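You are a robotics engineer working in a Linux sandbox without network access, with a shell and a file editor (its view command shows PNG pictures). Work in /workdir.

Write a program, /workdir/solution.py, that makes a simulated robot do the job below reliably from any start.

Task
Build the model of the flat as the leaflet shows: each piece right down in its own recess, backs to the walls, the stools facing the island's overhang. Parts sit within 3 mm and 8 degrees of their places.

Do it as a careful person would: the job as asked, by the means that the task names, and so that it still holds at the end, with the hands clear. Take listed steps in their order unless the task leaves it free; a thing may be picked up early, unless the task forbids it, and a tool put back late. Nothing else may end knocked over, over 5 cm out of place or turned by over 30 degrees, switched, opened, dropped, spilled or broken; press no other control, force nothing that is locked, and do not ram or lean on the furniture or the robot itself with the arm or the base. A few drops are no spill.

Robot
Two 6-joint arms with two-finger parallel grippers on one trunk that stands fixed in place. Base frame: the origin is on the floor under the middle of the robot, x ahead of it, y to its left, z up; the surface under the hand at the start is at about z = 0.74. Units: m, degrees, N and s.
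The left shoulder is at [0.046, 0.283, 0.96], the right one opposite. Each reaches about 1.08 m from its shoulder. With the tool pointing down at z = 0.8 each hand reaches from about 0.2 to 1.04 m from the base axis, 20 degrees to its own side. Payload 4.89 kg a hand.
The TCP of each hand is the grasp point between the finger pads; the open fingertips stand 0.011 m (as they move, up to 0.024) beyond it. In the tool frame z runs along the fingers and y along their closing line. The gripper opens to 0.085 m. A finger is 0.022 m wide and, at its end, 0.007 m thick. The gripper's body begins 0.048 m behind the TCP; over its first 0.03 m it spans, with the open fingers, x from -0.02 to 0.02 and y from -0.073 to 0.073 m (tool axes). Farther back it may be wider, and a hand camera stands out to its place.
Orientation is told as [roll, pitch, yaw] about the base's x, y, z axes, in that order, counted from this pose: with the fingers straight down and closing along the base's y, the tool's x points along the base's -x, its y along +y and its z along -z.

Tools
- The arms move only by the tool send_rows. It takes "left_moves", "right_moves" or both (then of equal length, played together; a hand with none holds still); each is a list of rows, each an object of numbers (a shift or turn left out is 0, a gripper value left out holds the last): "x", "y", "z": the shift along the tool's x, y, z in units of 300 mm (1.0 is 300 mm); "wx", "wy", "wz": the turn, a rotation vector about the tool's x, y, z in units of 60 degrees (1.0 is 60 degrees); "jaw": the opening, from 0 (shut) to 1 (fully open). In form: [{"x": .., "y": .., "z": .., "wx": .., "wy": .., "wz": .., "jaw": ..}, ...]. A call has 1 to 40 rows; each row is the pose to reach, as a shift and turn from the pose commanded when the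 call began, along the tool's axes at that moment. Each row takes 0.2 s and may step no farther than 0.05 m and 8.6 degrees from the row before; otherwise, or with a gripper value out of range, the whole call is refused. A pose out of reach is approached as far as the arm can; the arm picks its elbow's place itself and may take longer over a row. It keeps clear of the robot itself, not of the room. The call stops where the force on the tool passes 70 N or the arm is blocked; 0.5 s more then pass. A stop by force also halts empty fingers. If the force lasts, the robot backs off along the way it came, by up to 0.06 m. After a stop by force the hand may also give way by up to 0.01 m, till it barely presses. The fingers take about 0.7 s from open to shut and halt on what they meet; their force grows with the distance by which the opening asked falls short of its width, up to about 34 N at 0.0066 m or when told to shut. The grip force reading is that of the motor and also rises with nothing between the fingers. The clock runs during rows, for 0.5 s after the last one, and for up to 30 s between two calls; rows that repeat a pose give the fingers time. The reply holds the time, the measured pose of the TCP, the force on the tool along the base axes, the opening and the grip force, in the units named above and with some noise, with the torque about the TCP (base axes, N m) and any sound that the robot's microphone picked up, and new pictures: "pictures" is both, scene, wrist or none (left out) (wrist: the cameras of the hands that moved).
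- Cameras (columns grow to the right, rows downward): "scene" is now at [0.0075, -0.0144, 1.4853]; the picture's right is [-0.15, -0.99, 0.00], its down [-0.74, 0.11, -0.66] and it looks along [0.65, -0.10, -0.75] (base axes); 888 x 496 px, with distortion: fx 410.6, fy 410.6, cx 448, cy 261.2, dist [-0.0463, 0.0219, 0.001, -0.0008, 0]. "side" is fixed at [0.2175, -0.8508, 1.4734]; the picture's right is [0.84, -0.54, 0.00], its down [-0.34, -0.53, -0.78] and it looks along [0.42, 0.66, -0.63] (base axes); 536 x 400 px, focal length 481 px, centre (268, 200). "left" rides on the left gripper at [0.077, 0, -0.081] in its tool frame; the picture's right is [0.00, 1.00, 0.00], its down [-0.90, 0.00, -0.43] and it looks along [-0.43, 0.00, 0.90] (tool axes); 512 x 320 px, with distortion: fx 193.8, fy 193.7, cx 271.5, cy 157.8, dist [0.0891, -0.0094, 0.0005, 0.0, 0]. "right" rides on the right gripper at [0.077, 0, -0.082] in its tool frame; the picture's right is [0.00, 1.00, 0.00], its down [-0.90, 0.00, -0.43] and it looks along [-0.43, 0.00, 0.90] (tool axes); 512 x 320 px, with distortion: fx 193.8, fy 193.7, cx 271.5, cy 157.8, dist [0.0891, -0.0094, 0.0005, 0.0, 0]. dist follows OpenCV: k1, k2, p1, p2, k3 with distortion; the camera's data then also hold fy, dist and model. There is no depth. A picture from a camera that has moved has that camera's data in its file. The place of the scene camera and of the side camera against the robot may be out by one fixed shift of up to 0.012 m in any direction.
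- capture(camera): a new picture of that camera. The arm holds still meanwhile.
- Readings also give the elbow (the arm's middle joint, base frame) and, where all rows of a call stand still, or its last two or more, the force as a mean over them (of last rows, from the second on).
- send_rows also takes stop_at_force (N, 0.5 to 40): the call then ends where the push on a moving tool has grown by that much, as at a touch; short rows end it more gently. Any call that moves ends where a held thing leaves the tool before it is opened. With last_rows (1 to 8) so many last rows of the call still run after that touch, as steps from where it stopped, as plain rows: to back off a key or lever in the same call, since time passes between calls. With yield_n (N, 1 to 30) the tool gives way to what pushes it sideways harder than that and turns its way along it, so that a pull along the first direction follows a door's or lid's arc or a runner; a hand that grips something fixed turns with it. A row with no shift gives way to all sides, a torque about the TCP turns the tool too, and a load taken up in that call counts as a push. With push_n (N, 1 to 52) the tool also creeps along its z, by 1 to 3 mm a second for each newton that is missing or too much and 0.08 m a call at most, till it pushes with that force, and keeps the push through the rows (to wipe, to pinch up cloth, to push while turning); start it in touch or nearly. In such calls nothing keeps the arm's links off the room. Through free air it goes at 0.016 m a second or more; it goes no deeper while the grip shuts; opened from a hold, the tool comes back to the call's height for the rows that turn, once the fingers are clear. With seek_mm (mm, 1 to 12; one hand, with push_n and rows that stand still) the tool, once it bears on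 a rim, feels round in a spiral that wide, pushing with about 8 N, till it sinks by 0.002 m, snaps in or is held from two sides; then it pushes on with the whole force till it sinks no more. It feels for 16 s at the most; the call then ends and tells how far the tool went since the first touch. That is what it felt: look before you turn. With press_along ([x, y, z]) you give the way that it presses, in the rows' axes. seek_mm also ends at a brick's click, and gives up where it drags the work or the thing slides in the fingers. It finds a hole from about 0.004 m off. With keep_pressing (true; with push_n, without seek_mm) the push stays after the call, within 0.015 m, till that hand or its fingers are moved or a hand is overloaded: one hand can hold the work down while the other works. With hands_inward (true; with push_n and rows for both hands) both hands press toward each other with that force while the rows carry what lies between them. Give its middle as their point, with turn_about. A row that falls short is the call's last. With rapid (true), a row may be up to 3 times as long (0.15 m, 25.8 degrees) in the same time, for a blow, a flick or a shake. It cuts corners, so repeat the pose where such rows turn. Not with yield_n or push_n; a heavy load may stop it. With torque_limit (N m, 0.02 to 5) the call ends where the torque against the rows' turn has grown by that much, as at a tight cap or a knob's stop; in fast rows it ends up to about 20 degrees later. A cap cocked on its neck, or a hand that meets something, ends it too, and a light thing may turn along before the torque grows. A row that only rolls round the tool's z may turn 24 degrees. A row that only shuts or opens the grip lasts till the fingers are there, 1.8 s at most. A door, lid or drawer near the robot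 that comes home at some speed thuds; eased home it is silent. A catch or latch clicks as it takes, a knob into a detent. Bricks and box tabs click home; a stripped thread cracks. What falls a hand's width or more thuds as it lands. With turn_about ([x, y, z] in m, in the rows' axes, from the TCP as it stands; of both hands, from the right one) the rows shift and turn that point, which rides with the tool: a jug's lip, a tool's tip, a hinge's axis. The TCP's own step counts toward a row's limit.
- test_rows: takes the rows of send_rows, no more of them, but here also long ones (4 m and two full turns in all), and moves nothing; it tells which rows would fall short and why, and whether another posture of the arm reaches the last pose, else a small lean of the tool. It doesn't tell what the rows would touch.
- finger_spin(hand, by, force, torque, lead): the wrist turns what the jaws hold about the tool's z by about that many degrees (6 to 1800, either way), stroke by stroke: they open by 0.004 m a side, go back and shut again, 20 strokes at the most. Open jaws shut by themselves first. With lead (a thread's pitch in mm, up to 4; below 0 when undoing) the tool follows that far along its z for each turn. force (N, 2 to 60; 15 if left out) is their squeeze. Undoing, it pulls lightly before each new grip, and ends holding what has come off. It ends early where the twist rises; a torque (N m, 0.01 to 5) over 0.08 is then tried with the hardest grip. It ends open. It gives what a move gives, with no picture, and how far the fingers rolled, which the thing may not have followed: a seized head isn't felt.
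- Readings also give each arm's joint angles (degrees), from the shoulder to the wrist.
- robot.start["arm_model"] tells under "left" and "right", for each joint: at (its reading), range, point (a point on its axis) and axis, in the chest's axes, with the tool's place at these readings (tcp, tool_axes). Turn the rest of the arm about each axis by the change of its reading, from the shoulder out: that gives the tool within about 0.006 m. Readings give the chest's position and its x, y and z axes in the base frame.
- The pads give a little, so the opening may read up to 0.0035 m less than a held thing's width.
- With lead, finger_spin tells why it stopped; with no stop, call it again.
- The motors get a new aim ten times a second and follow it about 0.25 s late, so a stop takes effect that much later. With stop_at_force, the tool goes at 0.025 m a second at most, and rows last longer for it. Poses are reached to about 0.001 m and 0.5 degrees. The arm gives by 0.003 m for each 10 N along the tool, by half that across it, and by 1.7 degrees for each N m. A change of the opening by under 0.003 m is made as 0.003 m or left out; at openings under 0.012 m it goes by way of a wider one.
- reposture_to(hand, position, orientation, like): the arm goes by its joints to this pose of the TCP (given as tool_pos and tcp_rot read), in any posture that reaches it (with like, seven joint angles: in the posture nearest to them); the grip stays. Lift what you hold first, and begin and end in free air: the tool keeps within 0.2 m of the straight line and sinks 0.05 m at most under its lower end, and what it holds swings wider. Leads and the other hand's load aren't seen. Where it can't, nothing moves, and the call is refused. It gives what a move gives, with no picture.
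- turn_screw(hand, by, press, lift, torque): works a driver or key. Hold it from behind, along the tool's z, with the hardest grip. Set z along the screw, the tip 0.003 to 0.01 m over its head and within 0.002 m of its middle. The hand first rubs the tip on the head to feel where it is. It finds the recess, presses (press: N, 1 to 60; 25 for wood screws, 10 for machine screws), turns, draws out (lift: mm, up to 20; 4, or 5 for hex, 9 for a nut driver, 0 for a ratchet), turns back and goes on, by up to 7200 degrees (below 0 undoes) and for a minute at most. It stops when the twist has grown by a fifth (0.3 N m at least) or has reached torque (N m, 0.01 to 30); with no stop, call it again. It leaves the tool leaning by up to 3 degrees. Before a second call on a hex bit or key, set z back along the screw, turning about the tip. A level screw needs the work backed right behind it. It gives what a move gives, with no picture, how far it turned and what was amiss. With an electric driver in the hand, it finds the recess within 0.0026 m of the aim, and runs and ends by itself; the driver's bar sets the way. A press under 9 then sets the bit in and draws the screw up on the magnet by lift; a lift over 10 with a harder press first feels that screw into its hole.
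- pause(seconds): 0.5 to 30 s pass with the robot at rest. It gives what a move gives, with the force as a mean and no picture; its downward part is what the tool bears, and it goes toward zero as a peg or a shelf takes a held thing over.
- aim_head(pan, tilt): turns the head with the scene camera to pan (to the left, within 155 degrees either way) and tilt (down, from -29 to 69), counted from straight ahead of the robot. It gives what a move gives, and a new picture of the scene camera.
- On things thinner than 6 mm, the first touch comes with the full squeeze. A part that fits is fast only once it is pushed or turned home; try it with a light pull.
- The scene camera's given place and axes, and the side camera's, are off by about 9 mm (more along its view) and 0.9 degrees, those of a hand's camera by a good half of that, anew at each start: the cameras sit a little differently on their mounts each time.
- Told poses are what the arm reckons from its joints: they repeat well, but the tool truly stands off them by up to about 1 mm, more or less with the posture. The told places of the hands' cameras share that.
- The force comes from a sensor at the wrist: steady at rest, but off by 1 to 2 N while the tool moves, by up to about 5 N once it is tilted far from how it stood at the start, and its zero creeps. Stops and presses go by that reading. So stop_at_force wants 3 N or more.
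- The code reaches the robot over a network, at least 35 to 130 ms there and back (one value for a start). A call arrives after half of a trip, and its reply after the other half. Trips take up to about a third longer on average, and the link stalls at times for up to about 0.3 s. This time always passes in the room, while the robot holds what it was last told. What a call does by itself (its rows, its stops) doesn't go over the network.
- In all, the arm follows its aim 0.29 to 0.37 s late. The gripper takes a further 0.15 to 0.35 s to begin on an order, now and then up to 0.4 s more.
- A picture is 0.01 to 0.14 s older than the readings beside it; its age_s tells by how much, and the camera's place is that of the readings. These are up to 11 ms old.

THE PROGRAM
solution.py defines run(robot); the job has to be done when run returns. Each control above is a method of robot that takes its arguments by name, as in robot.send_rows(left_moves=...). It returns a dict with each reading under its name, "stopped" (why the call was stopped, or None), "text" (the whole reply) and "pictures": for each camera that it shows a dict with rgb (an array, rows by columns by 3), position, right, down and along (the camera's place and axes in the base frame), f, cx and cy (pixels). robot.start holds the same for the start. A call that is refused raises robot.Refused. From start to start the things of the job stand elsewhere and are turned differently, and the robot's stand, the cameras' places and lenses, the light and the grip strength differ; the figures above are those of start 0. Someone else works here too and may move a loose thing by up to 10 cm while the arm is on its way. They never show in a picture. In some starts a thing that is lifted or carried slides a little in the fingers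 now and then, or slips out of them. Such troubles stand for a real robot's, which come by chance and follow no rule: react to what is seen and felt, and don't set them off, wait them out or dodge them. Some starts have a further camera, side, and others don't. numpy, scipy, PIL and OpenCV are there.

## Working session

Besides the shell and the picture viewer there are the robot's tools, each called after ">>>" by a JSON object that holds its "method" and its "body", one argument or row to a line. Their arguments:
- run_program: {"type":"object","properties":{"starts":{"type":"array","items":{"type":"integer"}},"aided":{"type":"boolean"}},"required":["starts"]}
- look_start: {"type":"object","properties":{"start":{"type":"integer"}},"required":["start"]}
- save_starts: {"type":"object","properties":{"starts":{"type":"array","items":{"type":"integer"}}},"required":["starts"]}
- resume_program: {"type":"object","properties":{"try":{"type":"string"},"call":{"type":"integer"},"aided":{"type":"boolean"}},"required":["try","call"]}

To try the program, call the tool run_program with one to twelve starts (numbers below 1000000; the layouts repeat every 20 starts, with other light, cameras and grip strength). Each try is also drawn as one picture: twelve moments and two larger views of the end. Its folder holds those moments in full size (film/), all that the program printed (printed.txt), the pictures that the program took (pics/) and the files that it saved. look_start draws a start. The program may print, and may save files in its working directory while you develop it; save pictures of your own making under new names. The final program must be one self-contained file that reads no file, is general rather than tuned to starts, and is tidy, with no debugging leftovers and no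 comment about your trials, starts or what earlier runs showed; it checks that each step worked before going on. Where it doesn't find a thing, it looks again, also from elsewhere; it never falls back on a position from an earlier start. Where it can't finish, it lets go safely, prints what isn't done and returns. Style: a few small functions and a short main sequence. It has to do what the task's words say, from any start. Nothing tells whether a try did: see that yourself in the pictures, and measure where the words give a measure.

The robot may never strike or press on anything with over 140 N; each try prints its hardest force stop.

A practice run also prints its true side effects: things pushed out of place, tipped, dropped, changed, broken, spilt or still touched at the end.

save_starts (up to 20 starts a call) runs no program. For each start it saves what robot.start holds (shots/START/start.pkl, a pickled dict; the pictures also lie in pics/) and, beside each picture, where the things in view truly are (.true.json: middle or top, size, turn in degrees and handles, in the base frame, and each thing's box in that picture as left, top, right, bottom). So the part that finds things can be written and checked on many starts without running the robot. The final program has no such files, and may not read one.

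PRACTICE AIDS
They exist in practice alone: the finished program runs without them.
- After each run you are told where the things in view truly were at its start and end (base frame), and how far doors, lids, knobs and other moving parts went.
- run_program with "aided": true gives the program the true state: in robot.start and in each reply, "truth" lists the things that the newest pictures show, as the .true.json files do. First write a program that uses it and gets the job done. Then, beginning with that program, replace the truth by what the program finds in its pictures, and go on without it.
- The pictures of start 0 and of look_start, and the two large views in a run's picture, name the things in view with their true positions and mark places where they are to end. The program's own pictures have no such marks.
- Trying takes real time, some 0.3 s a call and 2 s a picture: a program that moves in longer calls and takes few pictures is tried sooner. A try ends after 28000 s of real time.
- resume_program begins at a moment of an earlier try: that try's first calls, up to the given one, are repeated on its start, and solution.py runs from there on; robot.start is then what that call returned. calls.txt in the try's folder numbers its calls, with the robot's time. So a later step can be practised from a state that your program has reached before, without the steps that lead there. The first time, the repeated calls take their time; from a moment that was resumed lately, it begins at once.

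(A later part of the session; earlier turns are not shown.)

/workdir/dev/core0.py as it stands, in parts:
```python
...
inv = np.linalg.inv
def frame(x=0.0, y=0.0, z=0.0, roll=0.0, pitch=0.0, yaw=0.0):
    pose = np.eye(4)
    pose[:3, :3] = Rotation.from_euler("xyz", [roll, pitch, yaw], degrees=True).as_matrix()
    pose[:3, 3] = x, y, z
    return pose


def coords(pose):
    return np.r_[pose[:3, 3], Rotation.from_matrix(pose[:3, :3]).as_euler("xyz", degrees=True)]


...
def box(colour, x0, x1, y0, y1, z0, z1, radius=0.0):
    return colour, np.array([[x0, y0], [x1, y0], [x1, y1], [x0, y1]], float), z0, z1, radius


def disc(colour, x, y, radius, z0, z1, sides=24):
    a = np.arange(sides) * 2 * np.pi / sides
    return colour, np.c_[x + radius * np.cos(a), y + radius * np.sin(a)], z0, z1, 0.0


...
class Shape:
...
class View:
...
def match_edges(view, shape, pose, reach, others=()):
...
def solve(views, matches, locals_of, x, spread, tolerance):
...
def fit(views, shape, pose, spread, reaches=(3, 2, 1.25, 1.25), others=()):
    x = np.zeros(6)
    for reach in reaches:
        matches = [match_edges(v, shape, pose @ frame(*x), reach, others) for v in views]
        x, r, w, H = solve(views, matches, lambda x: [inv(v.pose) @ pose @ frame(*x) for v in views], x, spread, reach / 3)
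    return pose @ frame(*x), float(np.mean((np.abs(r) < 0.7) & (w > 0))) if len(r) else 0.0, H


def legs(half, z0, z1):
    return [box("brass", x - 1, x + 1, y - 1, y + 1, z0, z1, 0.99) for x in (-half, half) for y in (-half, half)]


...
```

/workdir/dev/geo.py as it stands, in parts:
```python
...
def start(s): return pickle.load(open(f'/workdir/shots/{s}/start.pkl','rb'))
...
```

View /workdir/view/a.png

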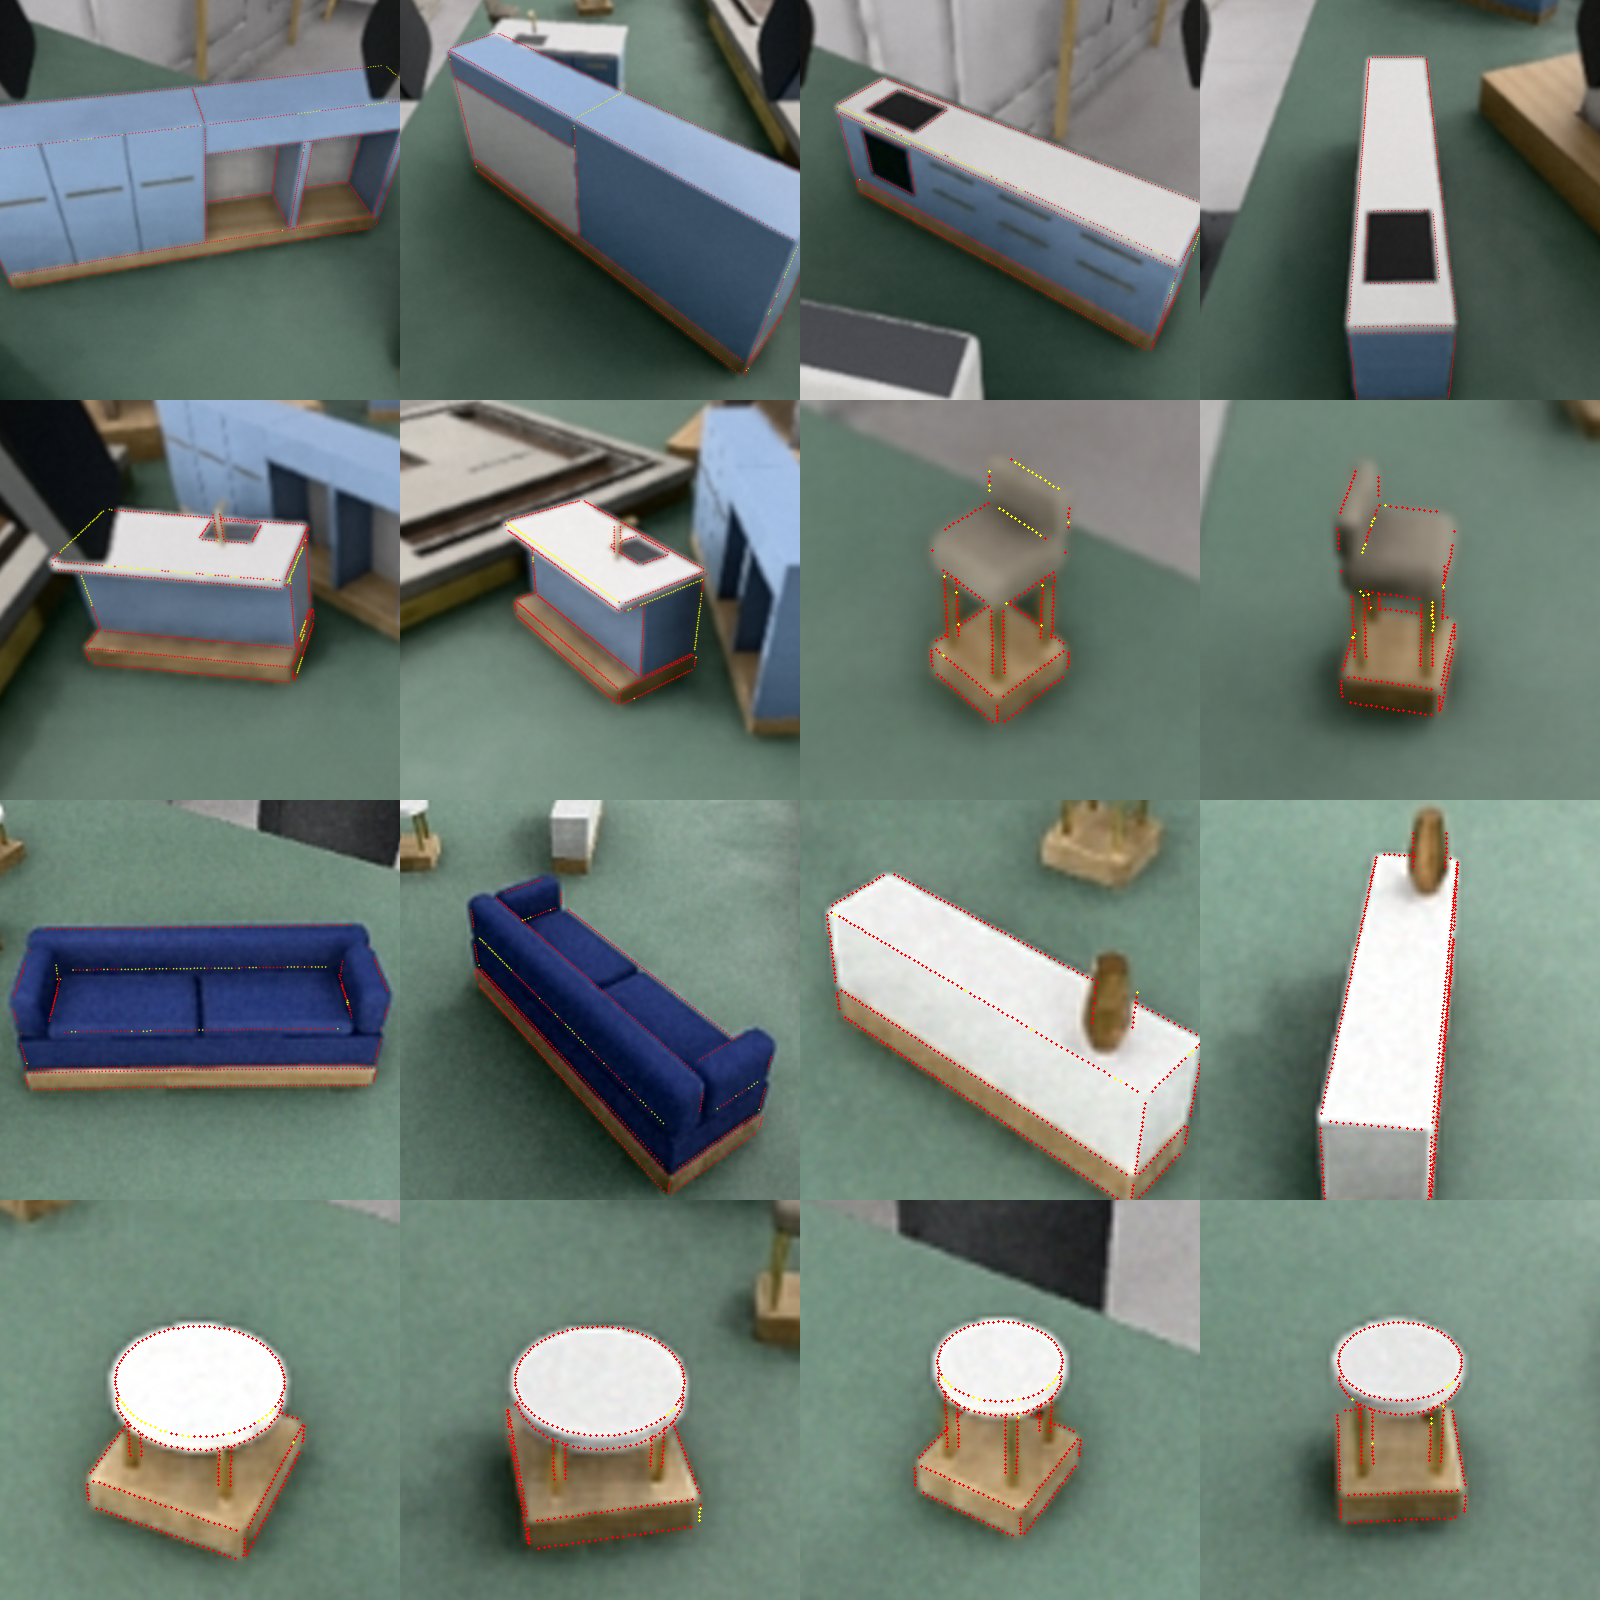

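```bash
cd /workdir; ls; ls dev runs; cat dev/core0.py; cat dev/explore_lib.py
```

```text
dev
pics
runs
shots
solution.py
start0
view
dev:
ba.py
ba0.pkl
cal.py
cal7.pkl
core0.py
dims.py
elev.py
explore_lib.py
geo.py

runs:
002_start13
003_start0
004_start0
005_start0
006_start13
007_start17
008_start3
import cv2
import numpy as np
from scipy.spatial.transform import Rotation

inv = np.linalg.inv


def frame(x=0.0, y=0.0, z=0.0, roll=0.0, pitch=0.0, yaw=0.0):
    pose = np.eye(4)
    pose[:3, :3] = Rotation.from_euler("xyz", [roll, pitch, yaw], degrees=True).as_matrix()
    pose[:3, 3] = x, y, z
    return pose


def coords(pose):
    return np.r_[pose[:3, 3], Rotation.from_matrix(pose[:3, :3]).as_euler("xyz", degrees=True)]


def carry(pose, points):
    return points @ pose[:3, :3].T + pose[:3, 3]


def unit(v):
    return v / np.maximum(np.linalg.norm(v, axis=-1, keepdims=True), 1e-9)


def box(colour, x0, x1, y0, y1, z0, z1, radius=0.0):
    return colour, np.array([[x0, y0], [x1, y0], [x1, y1], [x0, y1]], float), z0, z1, radius


def disc(colour, x, y, radius, z0, z1, sides=24):
    a = np.arange(sides) * 2 * np.pi / sides
    return colour, np.c_[x + radius * np.cos(a), y + radius * np.sin(a)], z0, z1, 0.0


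def spaced(length, step):
    n = max(1, round(length / step))
    return (np.arange(n) + 0.5) / n


class Shape:
    def __init__(self, parts, step=2.0):
        self.parts = parts
        planes, self.first, edges = [], [], []
        up = np.array([0.0, 0, 1])
        for colour, outline, z0, z1, radius in parts:
            ring = np.c_[outline, np.zeros(len(outline))]
            out = np.cross(unit(np.roll(ring, -1, 0) - ring), up)
            self.first.append(len(planes))
            planes += [np.r_[n, n @ p] for n, p in zip(out, ring)] + [np.r_[up, z1], np.r_[-up, -z0]]
            for i, (a, n) in enumerate(zip(ring, out)):
                b, before = ring[(i + 1) % len(ring)], out[i - 1]
                lines = [(a + z1 * up, b + z1 * up, n, up), (a + z0 * up, b + z0 * up, n, -up)]
                if len(ring) == 4:
                    lines.append((a + z0 * up, a + z1 * up, n, before))
                for p, q, n1, n2 in lines:
                    length, along = np.linalg.norm(q - p), unit(q - p)
                    trim = radius + 1.0 if len(ring) == 4 else 0
                    if length > 2 * trim + 0.5:
                        for t in spaced(length - 2 * trim, step):
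                            at = p + along * (trim + t * (length - 2 * trim)) - radius * (n1 + n2)
                            edges.append(np.r_[at, along, n1, n2, radius, len(self.first) - 1])
        self.planes, self.edges = np.array(planes), np.array(edges)
        self.shrink = np.repeat([0.15 + 0.3 * p[4] for p in parts], np.diff(self.first + [len(planes)]))

    def hides(self, points, eye, grow=0.0):
        offset = self.planes[:, 3] - self.shrink + grow
        a = points @ self.planes[:, :3].T - offset
        b = self.planes[:, :3] @ eye - offset
        t = a / np.where(a == b, 1e-9, a - b)
        enter = np.maximum.reduceat(np.where(a > 0, np.where(b > 0, 2.0, t), 0.0), self.first, axis=1)
        leave = np.minimum.reduceat(np.where((a <= 0) & (b > 0), t, 1.0), self.first, axis=1)
        return (enter < leave).any(1)

    def outline(self, eye):
        at, along, n1, n2, radius = np.split(self.edges[:, :13], [3, 6, 9, 12], axis=1)
        look = unit(eye - at)
        facing = ((n1 * look).sum(1) > 0).astype(int) + ((n2 * look).sum(1) > 0)
        side = unit(np.cross(along, look))
        at = at + radius * side * np.sign((side * (n1 + n2)).sum(1, keepdims=True))
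        seen = np.where(radius[:, 0] > 0, facing == 1, facing > 0) & ~self.hides(at, eye)
        return at[seen], along[seen], np.nonzero(seen)[0]


class View:
    def __init__(self, picture, mount=np.eye(4)):
        self.rgb = picture["rgb"].astype(np.float32)
        self.told = np.eye(4)
        self.told[:3, :3] = Rotation.from_matrix(np.array([picture[k] for k in ("right", "down", "along")]).T).as_matrix()
        self.told[:3, 3] = 1000 * np.array(picture["position"])
        self.pose = self.told @ mount
        self.focal = np.array([picture["f"], picture.get("fy", picture["f"])])
        self.centre = np.array([picture["cx"], picture["cy"]])
        self.dist = np.array(picture.get("dist", np.zeros(5)), float)

    def pixels(self, points):
        k1, k2, p1, p2, k3 = self.dist
        depth = np.maximum(points[..., 2], 1e-3)
        x, y = points[..., 0] / depth, points[..., 1] / depth
        r = np.minimum(x * x + y * y, 4.0)
        g = 1 + r * (k1 + r * (k2 + r * k3))
        bent = np.stack([x * g + 2 * p1 * x * y + p2 * (r + 2 * x * x), y * g + p1 * (r + 2 * y * y) + 2 * p2 * x * y], -1)
        return bent * self.focal + self.centre

    def inside(self, uv, margin=0):
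        h, w = self.rgb.shape[:2]
        return (uv[..., 0] >= margin) & (uv[..., 0] <= w - 1 - margin) & (uv[..., 1] >= margin) & (uv[..., 1] <= h - 1 - margin)


def match_edges(view, shape, pose, reach, others=()):
    local = inv(view.pose) @ pose
    at, along, ids = shape.outline(inv(local)[:3, 3])
    keep = view.inside(view.pixels(carry(local, at)), 4)
    for other, where in others:
        keep &= ~other.hides(carry(inv(where) @ pose, at), (inv(where) @ view.pose)[:3, 3], 1.5)
    at, along, ids = at[keep], along[keep], ids[keep]
    if not len(at):
        return at, np.zeros((0, 2)), np.zeros((0, 2)), np.zeros(0), ids
    uv = view.pixels(carry(local, at))
    run = view.pixels(carry(local, at + 0.5 * along)) - uv
    tangent = unit(run)
    normal = tangent[:, ::-1] * [-1, 1]
    steps = np.arange(-reach - 1, reach + 1.01, 0.25)
    profile = 0
    for shift in (-0.8, 0, 0.8):
        q = ((uv + shift * tangent)[:, None] + steps[:, None] * normal[:, None]).astype(np.float32)
        profile = profile + cv2.remap(view.rgb, q[..., 0], q[..., 1], cv2.INTER_CUBIC) / 3
    slope = np.linalg.norm(profile[:, 6:] - profile[:, :-6], axis=2)
    before, here, after, steps = slope[:, :-2], slope[:, 1:-1], slope[:, 2:], steps[4:-4]
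    merit = np.where((here >= before) & (here > after), here * np.exp(-0.5 * (steps / reach) ** 2), 0)
    pick = np.arange(len(at)), merit.argmax(1)
    a, b, c = before[pick], here[pick], after[pick]
    offset = steps[pick[1]] + 0.125 * (a - c) / np.minimum(a - 2 * b + c, -1e-6)
    weight = np.where(merit[pick] > 0, np.clip((b - 10) / 40, 0, 1), 0) * np.minimum(1, 2 * np.linalg.norm(run, axis=1))
    return at, uv + np.clip(offset, -reach, reach)[:, None] * normal, normal, weight, ids


def solve(views, matches, locals_of, x, spread, tolerance):
    def misses(x):
        return np.concatenate([((v.pixels(carry(local, m[0])) - m[1]) * m[2]).sum(1) for v, m, local in zip(views, matches, locals_of(x))])
    weight = np.concatenate([m[3] for m in matches])
    for _ in range(4):
        r = misses(x)
        J = np.array([(misses(x + d) - r) / 0.01 for d in 0.01 * np.eye(len(x))]).T
        w = weight / (1 + (r / tolerance) ** 2)
        H = J.T @ (w[:, None] * J) + np.diag(1 / np.square(spread))
        x = x - np.linalg.solve(H, J.T @ (w * r) + x / np.square(spread))
    return x, misses(x), weight, H


def fit(views, shape, pose, spread, reaches=(3, 2, 1.25, 1.25), others=()):
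    x = np.zeros(6)
    for reach in reaches:
        matches = [match_edges(v, shape, pose @ frame(*x), reach, others) for v in views]
        x, r, w, H = solve(views, matches, lambda x: [inv(v.pose) @ pose @ frame(*x) for v in views], x, spread, reach / 3)
    return pose @ frame(*x), float(np.mean((np.abs(r) < 0.7) & (w > 0))) if len(r) else 0.0, H


def legs(half, z0, z1):
    return [box("brass", x - 1, x + 1, y - 1, y + 1, z0, z1, 0.99) for x in (-half, half) for y in (-half, half)]


def plinth(length, width):
    return box("wood", -length / 2, length / 2, -width / 2, width / 2, 1, 8)


def wall(colour, length):
    return [box(colour, -length / 2, length / 2, -4, 4, 0, 80)]


PARTS = {
    "fridge": [plinth(146, 24), box("blue", -73, 0, -12, 12, 8, 64), box("blue", 0, 73, -12, 12, 52, 64), box("white", 0, 73, 10, 12, 8, 52),
               box("blue", 34.5, 37.5, -12, 10, 8, 52), box("blue", 70, 73, -12, 10, 8, 52)],
    "hob": [plinth(126, 24), box("blue", -63, 63, -12, 12, 8, 40), box("white", -63, 63, -12, 12, 40, 42.6), box("black", -52, -28, -9, 9, 42, 43),
            box("black", -51, -29, -12.3, -11, 16, 38)],
    "island": [plinth(74, 36), box("blue", -36, 36, -18, 8, 8, 40), box("white", -37, 37, -18, 18, 40, 43), box("steel", -21, -3, -16, -2, 42, 43.3),
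               box("brass", -13, -11, 0, 2, 43, 57, 0.99)],
    "stool": [plinth(18, 18), box("taupe", -8.5, 8.5, -8.5, 8.5, 28, 35, 2), box("taupe", -8.5, 8.5, 5, 8.5, 34, 44, 1.5), *legs(6, 8, 28)],
    "sofa": [plinth(98, 32), box("navy", -48.5, 48.5, -15.5, 15.5, 8, 21, 1.5), box("navy", -48.5, 48.5, 7, 15.5, 21, 36, 3),
             box("navy", -48.5, -40.5, -15.5, 7, 21, 34, 3), box("navy", 40.5, 48.5, -15.5, 7, 21, 34, 3), box("navy", -40, 40, -14.5, 7, 21, 27, 2)],
    "tv": [plinth(70, 16), box("white", -35, 35, -8, 8, 8, 27), box("wood", -28, -22, 0, 6, 27, 43, 2.9)],
    "large": [plinth(30, 30), disc("white", 0, 0, 14.5, 22, 25), *legs(8.5, 8, 22)],
    "small": [plinth(22, 22), disc("white", 0, 0, 10.5, 26, 29), *legs(6, 8, 26)],
}
import numpy as np, cv2, pickle, time
from scipy.spatial.transform import Rotation as Rot
R0=np.diag([-1.,1,-1])
def rot(r=0,p=0,y=0): return Rot.from_euler('xyz',[r,p,y],degrees=True).as_matrix()@R0
CAM=np.array([0.077,0,-0.081]);ALONG=np.array([-0.43,0,0.903])
class Rig:
    def __init__(s,robot):
        s.r=robot; s.last=robot.start; s.log=[]
        s.cmd={h:np.r_[s.last[h+'_tool_pos'],s.last[h+'_tcp_rot']] for h in('left','right')}
    def pose(s,h): return np.array(s.last[h+'_tool_pos']),rot(*s.last[h+'_tcp_rot'])
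    def go(s,h,pos,rpy,jaw=None,step=0.045,hold=1,quiet=False,**kw):
        a=s.cmd[h];b=np.r_[pos,rpy]
        if abs(b[5]-a[5])>160:
            m=(a+b)/2;s.go(h,m[:3],m[3:],jaw,step,0,True);a=s.cmd[h]
        Ra=rot(*a[3:])
        n=int(max(1,np.ceil(np.linalg.norm((b-a)[:3])/step),np.ceil(np.linalg.norm((b-a)[3:])/8)))
        rows=[]
        for i in list(range(1,n+1))+[n]*hold:
            q=a+(b-a)*i/n
            d=Ra.T@(q-a)[:3]/0.3;w=Rot.from_matrix(Ra.T@rot(*q[3:])).as_rotvec(degrees=True)/60
            r=dict(x=d[0],y=d[1],z=d[2],wx=w[0],wy=w[1],wz=w[2])
            if jaw is not None: r['jaw']=jaw
            rows.append({k:float(v) for k,v in r.items()})
        s.last=s.r.send_rows(**{h+'_moves':rows},**kw);s.cmd[h]=b
        p,Rn=s.pose(h)
        if np.linalg.norm(p-pos)>0.003 or Rot.from_matrix(Rn@rot(*rpy).T).magnitude()>0.02:
            s.cmd[h]=np.r_[p,s.last[h+'_tcp_rot']];print('SHORT',s.last[h+'_joint angles'],[l for l in s.last['text'].split('\n') if l.split(':')[0] not in s.r.start])
        if not quiet: print(h,'go',np.round(b,4),'err',np.round((p-pos)*1000,1),np.round(Rot.from_matrix(Rn@rot(*rpy).T).as_rotvec(degrees=True),2),s.last['stopped'],'t',s.last['time'])
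        return s.last
    def view(s,h,target,yaw,pitch,dist,tag):
        R=rot(0,pitch,yaw)
        s.go(h,np.array(target)-R@ALONG*dist-R@CAM,[0,pitch,yaw],hold=2); s.snap(h,tag)
    def snap(s,cam,tag):
        d=dict(s.last); c=s.r.capture(camera=cam); d.update(c)
        s.log.append((tag,cam,d))
        return d['pictures'][cam]
    def save(s,name): pickle.dump(s.log,open(name,'wb'))
def truth(robot):
    T={}
    for t in robot.start['truth']['things'] if isinstance(robot.start['truth'],dict) else robot.start['truth']:
        T.setdefault(t['name'],t)
    return T
```

```bash
cd /workdir; cat dev/geo.py; cat dev/cal.py; cat dev/dims.py; cat shots/0/pics/*scene*.true.json | head -60
```

```text
import numpy as np, cv2, pickle, json
def K(p): return np.array([[p['f'],0,p['cx']],[0,p.get('fy',p['f']),p['cy']],[0,0,1.]])
def D(p): return np.array(p.get('dist',np.zeros(5)),float)
def Rc(p): return np.array([p['right'],p['down'],p['along']],float).T
def ray(p,uv):
    n=cv2.undistortPointsIter(np.array(uv,float).reshape(-1,1,2),K(p),D(p),None,None,(3,50,1e-9)).reshape(-1,2)
    d=np.c_[n,np.ones(len(n))]@Rc(p).T
    return d/np.linalg.norm(d,axis=1,keepdims=True)
def proj(p,X):
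    X=(np.array(X,float).reshape(-1,3)-p['position'])@Rc(p)
    return cv2.projectPoints(X,np.zeros(3),np.zeros(3),K(p),D(p))[0].reshape(-1,2)
def tri(obs):
    A=np.zeros((3,3));b=np.zeros(3)
    for p,uv in obs:
        d=ray(p,uv)[0];M=np.eye(3)-np.outer(d,d);A+=M;b+=M@p['position']
    return np.linalg.solve(A,b)
def onz(p,uv,z):
    d=ray(p,uv);return p['position']+d*((z-p['position'][2])/d[:,2:3])
def start(s): return pickle.load(open(f'/workdir/shots/{s}/start.pkl','rb'))
def sheet(ims,cols,name,scale=1):
    ims=[cv2.resize(np.ascontiguousarray(i),None,fx=scale,fy=scale,interpolation=cv2.INTER_CUBIC if scale>1 else cv2.INTER_AREA) if scale!=1 else i for i in ims]
    while len(ims)%cols: ims.append(np.zeros_like(ims[0]))
    cv2.imwrite(f'/workdir/view/{name}.png',np.vstack([np.hstack(ims[i:i+cols]) for i in range(0,len(ims),cols)])[...,::-1])
def Rz(d):
    a=np.radians(d);return np.array([[np.cos(a),-np.sin(a),0],[np.sin(a),np.cos(a),0],[0,0,1]])
def ortho(p,O,U,V,ur,vr,res):
    u,v=np.meshgrid(np.arange(ur[0],ur[1],res),np.arange(vr[1],vr[0],-res))
    X=np.array(O)+u[...,None]*np.array(U)+v[...,None]*np.array(V)
    uv=proj(p,X).reshape(*u.shape,2).astype('float32')
    return cv2.remap(p['rgb'],uv[...,0],uv[...,1],cv2.INTER_CUBIC)
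from ba import *
import ba
G=dict(outer=(0,0,440.1,204.1),panelled=(-111,86,198,8),blue=(75,86,70,8),marble=(162,86,96,8),balcony=(-206,0,8,158),window=(206,0,8,158),cream=(-121,-86,178,8),brown=(130,-86,160,8),tv=(-60,70,70,16),sofa=(-96,-62,98,32),small=(-122,-16,22,22),large=(-72,-14,30,30),stool1=(62,62,18,18),stool2=(62,18,18,18),island=(98,41,36,74),hob=(187,15,24,126),fridge=(126,-66,146,24))
GR=np.array([G[n] for n in names],float);GR[1:,2:]+=0.7;GR/=1000
def calib(P,b0):
    for p in P: p['gray']=p['rgb'].astype(float).mean(2)
    mask=cv2.dilate((np.max([p['gray'] for p in P],0)<90).astype('uint8'),np.ones((9,9)))>0
    x=np.r_[np.zeros(6),b0,0.762]
    for it,rng in enumerate([8,6,4,3,2,1.5]):
        W,Nw=pts(GR,x[6:]);M=[measure(corr(p,x[:6]),W,Nw,rng,mask) for p in P]
        if it<2:
            big=np.isin(idx,[0,9,10,11,14]);M=[(ok&big,a,n) for ok,a,n in M]
        def res(x):
            W,_=pts(GR,np.r_[x[6:9],0.762])
            return np.concatenate([((fproj(corr(p,x[:6]),W[ok])-uv[ok])*n[ok]).sum(1) for p,(ok,uv,n) in zip(P,M)]+[[(x[8]-b0[2])*300]])
        r=least_squares(res,x[:9],loss='soft_l1',f_scale=0.3,x_scale='jac',max_nfev=15);x[:9]=r.x
    print(len(r.fun),np.median(abs(r.fun)).round(3),(x[:3]*1000).round(2),np.degrees(x[3:6]).round(3),x[6:10].round(4))
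    return x
if __name__=='__main__':
    L=pickle.load(open('../runs/007_start17/parts.pkl','rb'));out=[]
    for h in('right','left'):
        x=calib([d['pictures'][c] for t,c,d in L if t=='base' and c==h],[0.695,-0.09,-88.9])
        out+=[(t,corr(d['pictures'][c],x[:6])) for t,c,d in L if c==h]
    pickle.dump(out,open('cal7.pkl','wb'))
from core0 import *
import pickle, geo
from elev import T as TR
np.set_printoptions(suppress=True,linewidth=200,precision=2)
V=pickle.load(open('cal7.pkl','rb'))
def draw(v,shape,pose,s=4,half=60,others=()):
    local=inv(v.pose)@pose;c=v.pixels(carry(local,np.array([[0,0,20.]])))[0]
    M=np.array([[s,0,(half-c[0])*s],[0,s,(half-c[1])*s]]);im=cv2.warpAffine(v.rgb,M,(2*half*s,2*half*s),flags=cv2.INTER_CUBIC).clip(0,255).astype('uint8')
    m=match_edges(v,shape,pose,1.25,others)
    for p,w in zip(v.pixels(carry(local,m[0])),m[3]):
        q=((p-c+half)*s).round().astype(int);cv2.circle(im,tuple(q),1,(255,0,0) if w>0 else (255,255,0),-1)
    return im[::-1,::-1]
nm={'fridge':'model fridge unit','hob':'model hob unit','island':'model island','stool':'model stool','sofa':'model sofa','tv':'model tv unit','large':'large model table','small':'small model table'}
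if __name__=='__main__':
  ims=[]
  for k,n in nm.items():
    vs=[View(p) for t,p in V if t==n];sh=Shape(PARTS[k],1.0);x,y,yaw=TR[n][:3]
    P,q,H=fit(vs,sh,frame(x*1000,y*1000,740,0,0,yaw),[5,5,1,.1,.1,5])
    print(k,coords(P),q)
    # per-part dimension residuals
    for i,part in enumerate(PARTS[k]):
        if part[0]=='brass' and i>3: continue
        A=[];b=[];W=[]
        for v in vs:
            at,uv,nrm,w,ids=match_edges(v,sh,P,1.5);e=sh.edges[ids];sel=(e[:,13]==i)&(w>0)
            local=inv(v.pose)@P
            for a,u,nn,ww,ee in zip(at[sel],uv[sel],nrm[sel],w[sel],e[sel]):
                row=np.zeros(7);p0=v.pixels(carry(local,a))
                for n_ in (ee[6:9],ee[9:12]):
                    j=np.argmax(abs(n_));col=2*j+(n_[j]>0) if len(part[1])==4 or j==2 else 6
                    row[col]+=(v.pixels(carry(local,a+0.1*n_*(np.sign(n_[j]) if col<6 else 1)))-p0)@nn/0.1
                A.append(row);b.append((u-p0)@nn);W.append(ww)
        if not A: continue
        A=np.array(A);b=np.array(b);W=np.array(W);d=np.zeros(7)
        for it in range(10):
            w=W/(1+((A@d-b)/0.4)**2);d=np.linalg.solve(A.T@(w[:,None]*A)+np.eye(7)*2,A.T@(w*b))
        o=part[1];print('    ',part[0],np.r_[o[:,0].min(),o[:,0].max(),o[:,1].min(),o[:,1].max(),part[2],part[3],0]+d,len(b))
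    half={'fridge':90,'hob':80,'sofa':66,'island':66}.get(k,40)
    ims+=[cv2.resize(draw(vs[j],sh,P,5,half),(400,400),interpolation=cv2.INTER_AREA) for j in ((0,5) if k!='island' else (1,2))]
  geo.sheet(ims,4,'a')
{"time_s": 0.0, "things": [{"name": "model base", "centre": [0.665, -0.151, 0.751], "size": [0.44, 0.204, 0.022], "yaw": -87.0, "tilt": 0, "foot_top_z": [0.74, 0.762], "box": [362, 211, 558, 304]}, {"name": "model hob unit", "centre": [0.433, -0.194, 0.761], "size": [0.126, 0.024, 0.043], "yaw": -102.0, "tilt": 0, "foot_top_z": [0.74, 0.783], "box": [465, 319, 529, 343]}, {"name": "model fridge unit", "centre": [0.503, -0.416, 0.772], "size": [0.146, 0.024, 0.064], "yaw": 103.0, "tilt": 0, "foot_top_z": [0.74, 0.804], "box": [554, 266, 622, 310]}, {"name": "model island", "centre": [0.502, -0.19, 0.768], "size": [0.074, 0.036, 0.057], "yaw": -89.0, "tilt": 0, "foot_top_z": [0.74, 0.797], "box": [469, 290, 507, 319]}, {"name": "model stool", "centre": [0.494, -0.108, 0.762], "size": [0.018, 0.018, 0.044], "yaw": 66.0, "tilt": 0, "foot_top_z": [0.74, 0.784], "box": [445, 305, 456, 322]}, {"name": "model stool", "centre": [0.435, 0.032, 0.762], "size": [0.018, 0.018, 0.044], "yaw": 142.0, "tilt": 0, "foot_top_z": [0.74, 0.784], "box": [379, 338, 393, 356]}, {"name": "model tv unit", "centre": [0.467, 0.14, 0.761], "size": [0.07, 0.016, 0.043], "yaw": -79.0, "tilt": 0, "foot_top_z": [0.74, 0.783], "box": [313, 329, 350, 353]}, {"name": "model sofa", "centre": [0.533, 0.196, 0.758], "size": [0.098, 0.032, 0.036], "yaw": 79.0, "tilt": 0, "foot_top_z": [0.74, 0.776], "box": [279, 305, 332, 328]}, {"name": "large model table", "centre": [0.437, -0.053, 0.752], "size": [0.03, 0.03, 0.025], "yaw": 134.0, "tilt": 0, "foot_top_z": [0.74, 0.765], "box": [418, 332, 438, 353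]}, {"name": "small model table", "centre": [0.518, -0.034, 0.754], "size": [0.022, 0.022, 0.029], "yaw": -132.0, "tilt": 0, "foot_top_z": [0.74, 0.769], "box": [408, 301, 422, 318]}, {"name": "model balcony wall", "centre": [0.749, 0.221, 0.792], "size": [0.158, 0.008, 0.08], "yaw": -108.0, "tilt": 0, "foot_top_z": [0.752, 0.832], "box": [261, 217, 332, 249]}, {"name": "model window wall", "centre": [0.752, -0.534, 0.792], "size": [0.158, 0.008, 0.08], "yaw": -67.0, "tilt": 0, "foot_top_z": [0.752, 0.832], "box": [570, 180, 623, 224]}, {"name": "panelled model wall", "centre": [0.797, 0.205, 0.792], "size": [0.198, 0.008, 0.08], "yaw": -108.0, "tilt": 0, "foot_top_z": [0.752, 0.832], "box": [262, 202, 346, 236]}, {"name": "blue model wall", "centre": [0.654, 0.252, 0.792], "size": [0.07, 0.008, 0.08], "yaw": -108.0, "tilt": 0, "foot_top_z": [0.752, 0.832], "box": [258, 250, 299, 278]}, {"name": "marble model wall", "centre": [0.706, -0.553, 0.792], "size": [0.096, 0.008, 0.08], "yaw": -67.0, "tilt": 0, "foot_top_z": [0.752, 0.832], "box": [592, 194, 630, 231]}, {"name": "cream model wall", "centre": [0.702, 0.236, 0.792], "size": [0.178, 0.008, 0.08], "yaw": -108.0, "tilt": 0, "foot_top_z": [0.752, 0.832], "box": [246, 231, 329, 265]}]}
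```

View /workdir/start0/pics/000_scene.png

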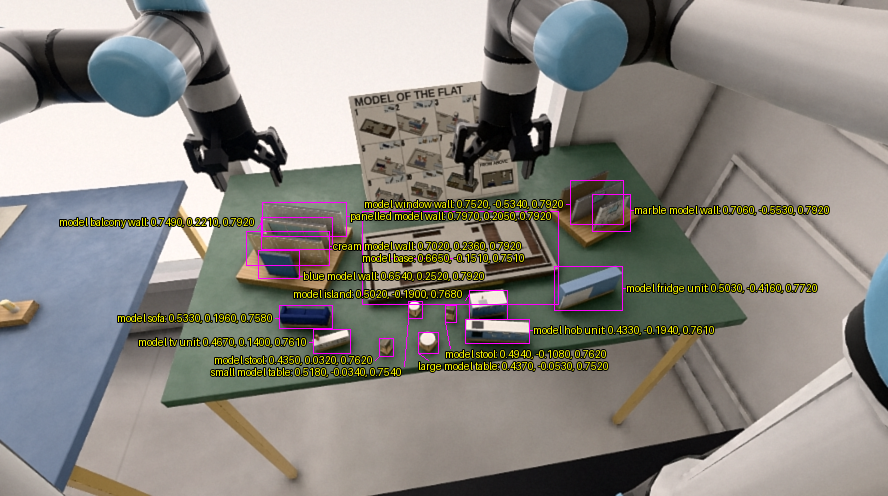

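```bash
cd /workdir; python - <<'EOF'
s=open('dev/core0.py').read()
s=s[:s.index('def legs(')]
s=s.replace("""                lines = [(a + z1 * up, b + z1 * up, n, up), (a + z0 * up, b + z0 * up, n, -up)]
""","""                lines = [(a + z1 * up, b + z1 * up, n, up), (a + z0 * up, b + z0 * up, n, -up)][:1 + (z1 - z0 > 0.5)]
""")
s+='''def legs(half, z0, z1):
    return [box("brass", x - 1, x + 1, y - 1, y + 1, z0, z1, 0.99) for x in (-half, half) for y in (-half, half)]


def plinth(length, width):
    return box("wood", -length / 2, length / 2, -width / 2, width / 2, 1, 8)


def wall(colour, length):
    return [box(colour, -length / 2, length / 2, -4, 4, 0, 80)]


PARTS = {
    "fridge": [plinth(146, 24), box("blue", -73, 0, -12, 12, 8, 64), box("blue", 0, 73, -12, 12, 52, 64), box("white", 0, 73, 9.5, 12, 8, 52),
               box("blue", 33.6, 37, -12, 10, 8, 52), box("blue", 70, 73, -12, 10, 8, 52)],
    "hob": [plinth(126, 24), box("blue", -63, 63, -12, 12, 8, 40.3), box("white", -63, 63, -12, 12, 40.3, 43), box("black", -52, -28, -9, 9, 42.9, 43.3),
            box("black", -51, -29, -12.3, -11, 16, 38)],
    "island": [plinth(74, 36), box("blue", -36, 36, -18, 8, 8, 40.3), box("white", -37, 37, -18, 18, 40.3, 43), box("steel", -21.7, -3.9, -15.3, -2.2, 42.9, 43.3),
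               box("brass", -13, -11, 0, 2, 43, 57, 0.99)],
    "stool": [plinth(18, 18), box("taupe", -8.8, 8.8, -8.8, 8.8, 28, 35, 2), box("taupe", -8.8, 8.8, 5, 9, 34, 44, 1.5), *legs(6, 8, 28)],
    "sofa": [plinth(98, 32), box("navy", -49, 49, -16, 16, 8, 21, 1.5), box("navy", -49, 49, 7, 16, 21, 36, 3),
             box("navy", -49, -41, -16, 7, 21, 35, 3), box("navy", 41, 49, -16, 7, 21, 35, 3), box("navy", -40, 40, -14.5, 7, 21, 25.5, 2)],
    "tv": [plinth(70, 16), box("white", -35, 35, -8, 8, 8, 27), box("wood", -28, -22, 0, 6, 27, 43, 2.9)],
    "large": [plinth(30, 30), disc("white", 0, 0, 15, 22, 25), *legs(8.7, 8, 22)],
    "small": [plinth(22, 22), disc("white", 0, 0, 11, 26, 29), *legs(6, 8, 26)],
    "panelled": wall("wood", 198), "marble": wall("white", 96), "blue": wall("blue", 70), "window": wall("white", 158),
    "balcony": wall("white", 158), "brown": wall("tan", 160), "cream": wall("cream", 178),
}
SIZE = {k: np.ptp(p[0][1], axis=0) for k, p in PARTS.items()}
SHAPES = {k: Shape(p) for k, p in PARTS.items()}
PLAN = [("fridge", 126, -66, 180), ("hob", 187, 15, -90), ("island", 98, 41, 90), ("stool", 62, 62, 90), ("stool", 62, 18, 90),
        ("sofa", -96, -62, 180), ("tv", -60, 70, 0), ("small", -122, -16, 0), ("large", -72, -14, 0), ("panelled", -111, 86, 0),
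        ("marble", 162, 86, 0), ("blue", 75, 86, 0), ("window", 206, 0, 90), ("balcony", -206, 0, 90), ("brown", 130, -86, 0), ("cream", -121, -86, 0)]


def recess(kind, x, y, yaw):
    a, b = (SIZE[kind][::-1] if yaw % 180 else SIZE[kind]) / 2 + 0.4
    return box("dark", x - a, x + a, y - b, y + b, -0.1, 0)


BASE = Shape([box("pale", -220, 220, -102, 102, -0.3, 0)] + [recess(*p) for p in PLAN], 4.0)
FLIP = np.array([-1.0, 1, -1])
LENS = frame(-77, 0, 81, 0, -25.5, 0)


def calibrate(pictures, base):
    x, mount = np.zeros(12), np.eye(4)
    spread = [8, 8, 8, 1, 1, 1, 20, 20, 1, 0.01, 0.01, 3]
    for reach in (9, 7, 5, 3, 2, 1.25, 1.25):
        views = [View(p, frame(*x[:6])) for p in pictures]
        matches = [match_edges(v, BASE, base @ frame(*x[6:]), reach) for v in views]
        x, r, w, H = solve(views, matches, lambda x: [inv(v.told @ frame(*x[:6])) @ base @ frame(*x[6:]) for v in views], x, spread, reach / 3)
    print('cal', x.round(2), np.mean(np.abs(r) < 0.5).round(2), np.median(np.abs(r)).round(3))
    return frame(*x[:6]), base @ frame(*x[6:])


class Arm:
    def __init__(self, robot, side):
        self.robot, self.side, self.mount = robot, side, np.eye(4)
        self.read(robot.start)
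        self.log = []

    def read(self, reply):
        self.reply = reply
        self.at = np.r_[1000 * np.array(reply[self.side + "_tool_pos"]), reply[self.side + "_tcp_rot"]]
        self.pose = frame(*self.at)
        self.width = 1000 * reply[self.side + "_gripper_width"]
        self.force = np.array(reply[self.side + "_ft_force"])
        self.torque = np.array(reply[self.side + "_torque"])
        self.joints = np.array(reply[self.side + "_joint angles"])

    def send(self, poses, width=None, **options):
        rows = []
        for pose in poses:
            step = inv(self.pose) @ pose
            values = np.r_[FLIP * step[:3, 3] / 300, FLIP * Rotation.from_matrix(step[:3, :3]).as_rotvec(degrees=True) / 60]
            rows.append(dict(zip(("x", "y", "z", "wx", "wy", "wz"), values.tolist())))
            if width is not None:
                rows[-1]["jaw"] = float(np.clip(width / 85, 0, 1))
        self.read(self.robot.send_rows(**{self.side + "_moves": rows}, **options))
        return self.reply["stopped"]

    def heading(self, yaw):
        return (yaw - self.joints[0] + 180) % 360 - 180 + self.joints[0]

    def move(self, target, width=None, stride=45, hold=1, **options):
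        a, b = self.at.copy(), coords(target)
        a[5], b[5] = self.joints[0] - self.joints[6], self.heading(b[5])
        a[5] += (self.at[5] - a[5] + 180) % 360 - 180
        if abs(b[5] - a[5]) > 160:
            self.move(frame(*(a + b) / 2), width, stride, 0)
            return self.move(target, width, stride, hold, **options)
        n = int(max(1, np.ceil(np.linalg.norm((b - a)[:3]) / stride), np.ceil(np.linalg.norm((b - a)[3:]) / 8)))
        return self.send([frame(*(a + (b - a) * i / n)) for i in [*range(1, n + 1), *[n] * hold]], width, **options)

    def aim(self, point, yaw, pitch, distance):
        return frame(*point, 0, pitch, yaw) @ inv(LENS @ frame(z=-distance))

    def look(self, tag=''):
        picture = self.robot.capture(camera=self.side)["pictures"][self.side]
        self.log.append((tag, picture, self.pose.copy(), self.width, self.mount))
        return View(picture, self.mount)
'''
open('dev/core1.py','w').write(s)
EOF
cat dev/core1.py > solution.py; cat >> solution.py <<'EOF'

import pickle
np.set_printoptions(suppress=True,linewidth=200,precision=2)
def extra(arm): return [l for l in arm.reply['text'].split('\n') if l.split(':')[0] not in arm.robot.start]
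def run(robot):
    T={}
    for t in robot.start['truth']: T.setdefault(t['name'],t)
    def tp(n,z): t=T[n];return frame(t['centre'][0]*1000,t['centre'][1]*1000,z,0,0,t['yaw'])
    R,L=Arm(robot,'right'),Arm(robot,'left')
    base=tp('model base',762);c=base[:3,3]
    pics=[]
    for off,yaw,pitch,d in [((0,0,0),0,10,300),((0,-90,0),50,25,250),((0,90,0),-50,25,250),((-30,0,0),0,35,280)]:
        R.move(R.aim(c+off,yaw,pitch,d),hold=2);R.look('base');pics.append(R.log[-1][1]);print(R.at)
    R.mount,base=calibrate(pics,base);print(coords(base))
    for kind,name,tip in [('hob','model hob unit',20)]:
        P=tp(name,740);yaw=coords(P)[5]
        R.move(P@frame(0,0,130,0,0,180),60,hold=2);v=R.look('pre')
        P,q,H=fit([v],SHAPES[kind],P,[5,5,.5,.1,.1,5]);print(coords(P),q)
        R.move(P@frame(0,0,tip+24,0,0,180),40,stride=20,hold=2);R.look('open');print(R.at)
        R.move(R.pose,0,hold=5);R.look('shut');print(R.at,R.width,R.force,extra(R))
        G=inv(R.pose)@P
        R.move(frame(z=120)@R.pose,hold=2);v=R.look('held');print(R.at,R.width,R.force)
        G2,q,H=fit([v],SHAPES[kind],R.pose@G,[2,2,2,2,2,2]);print(coords(G),coords(inv(R.pose)@G2),q)
        R.move(frame(480,-60,1000,0,0,0),hold=2)
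        cen=(R.pose@G)[:3,3]
        L.move(frame(480,250,1100,0,0,-90))
        for yaw,pitch,d,off in [(-90,-64.5,220,(0,0,90)),(-90,-64.5,160,(55,0,0)),(-60,-64.5,170,(63,0,0)),(-60,-85,170,(63,0,0))]:
            L.move(L.aim(cen+off,yaw,pitch,d),85,hold=2);L.look('under');print(L.at)
        L.move(frame(480,250,1100,0,0,-90))
        S=base@frame(187,15,0,0,0,-90)
        R.move(frame(z=60)@S@inv(G),hold=2);R.look('above')
        R.move(frame(z=6)@S@inv(G),hold=2);v=R.look('above2')
        P2,q,H=fit([v],SHAPES[kind],R.pose@G,[2,2,2,2,2,2]);B2,q2,H=fit([v],BASE,base,[2,2,.1,.01,.01,1],others=[(SHAPES[kind],P2)])
        print('piece in recess frame',coords(inv(B2@frame(187,15,0,0,0,-90))@P2),q,q2,coords(inv(S)@R.pose@G))
        for i in range(3):
            R.move(frame(z=-20)@R.pose,stop_at_force=5,stride=2);print('down',coords(inv(S)@R.pose@G),R.force,R.torque,extra(R));R.look('down')
        R.move(R.pose,40,hold=4)
        R.move(frame(z=100)@R.pose,hold=2);R.look('after')
    pickle.dump(R.log+L.log,open('log.pkl','wb'))
EOF
```

```text
(no output)
```

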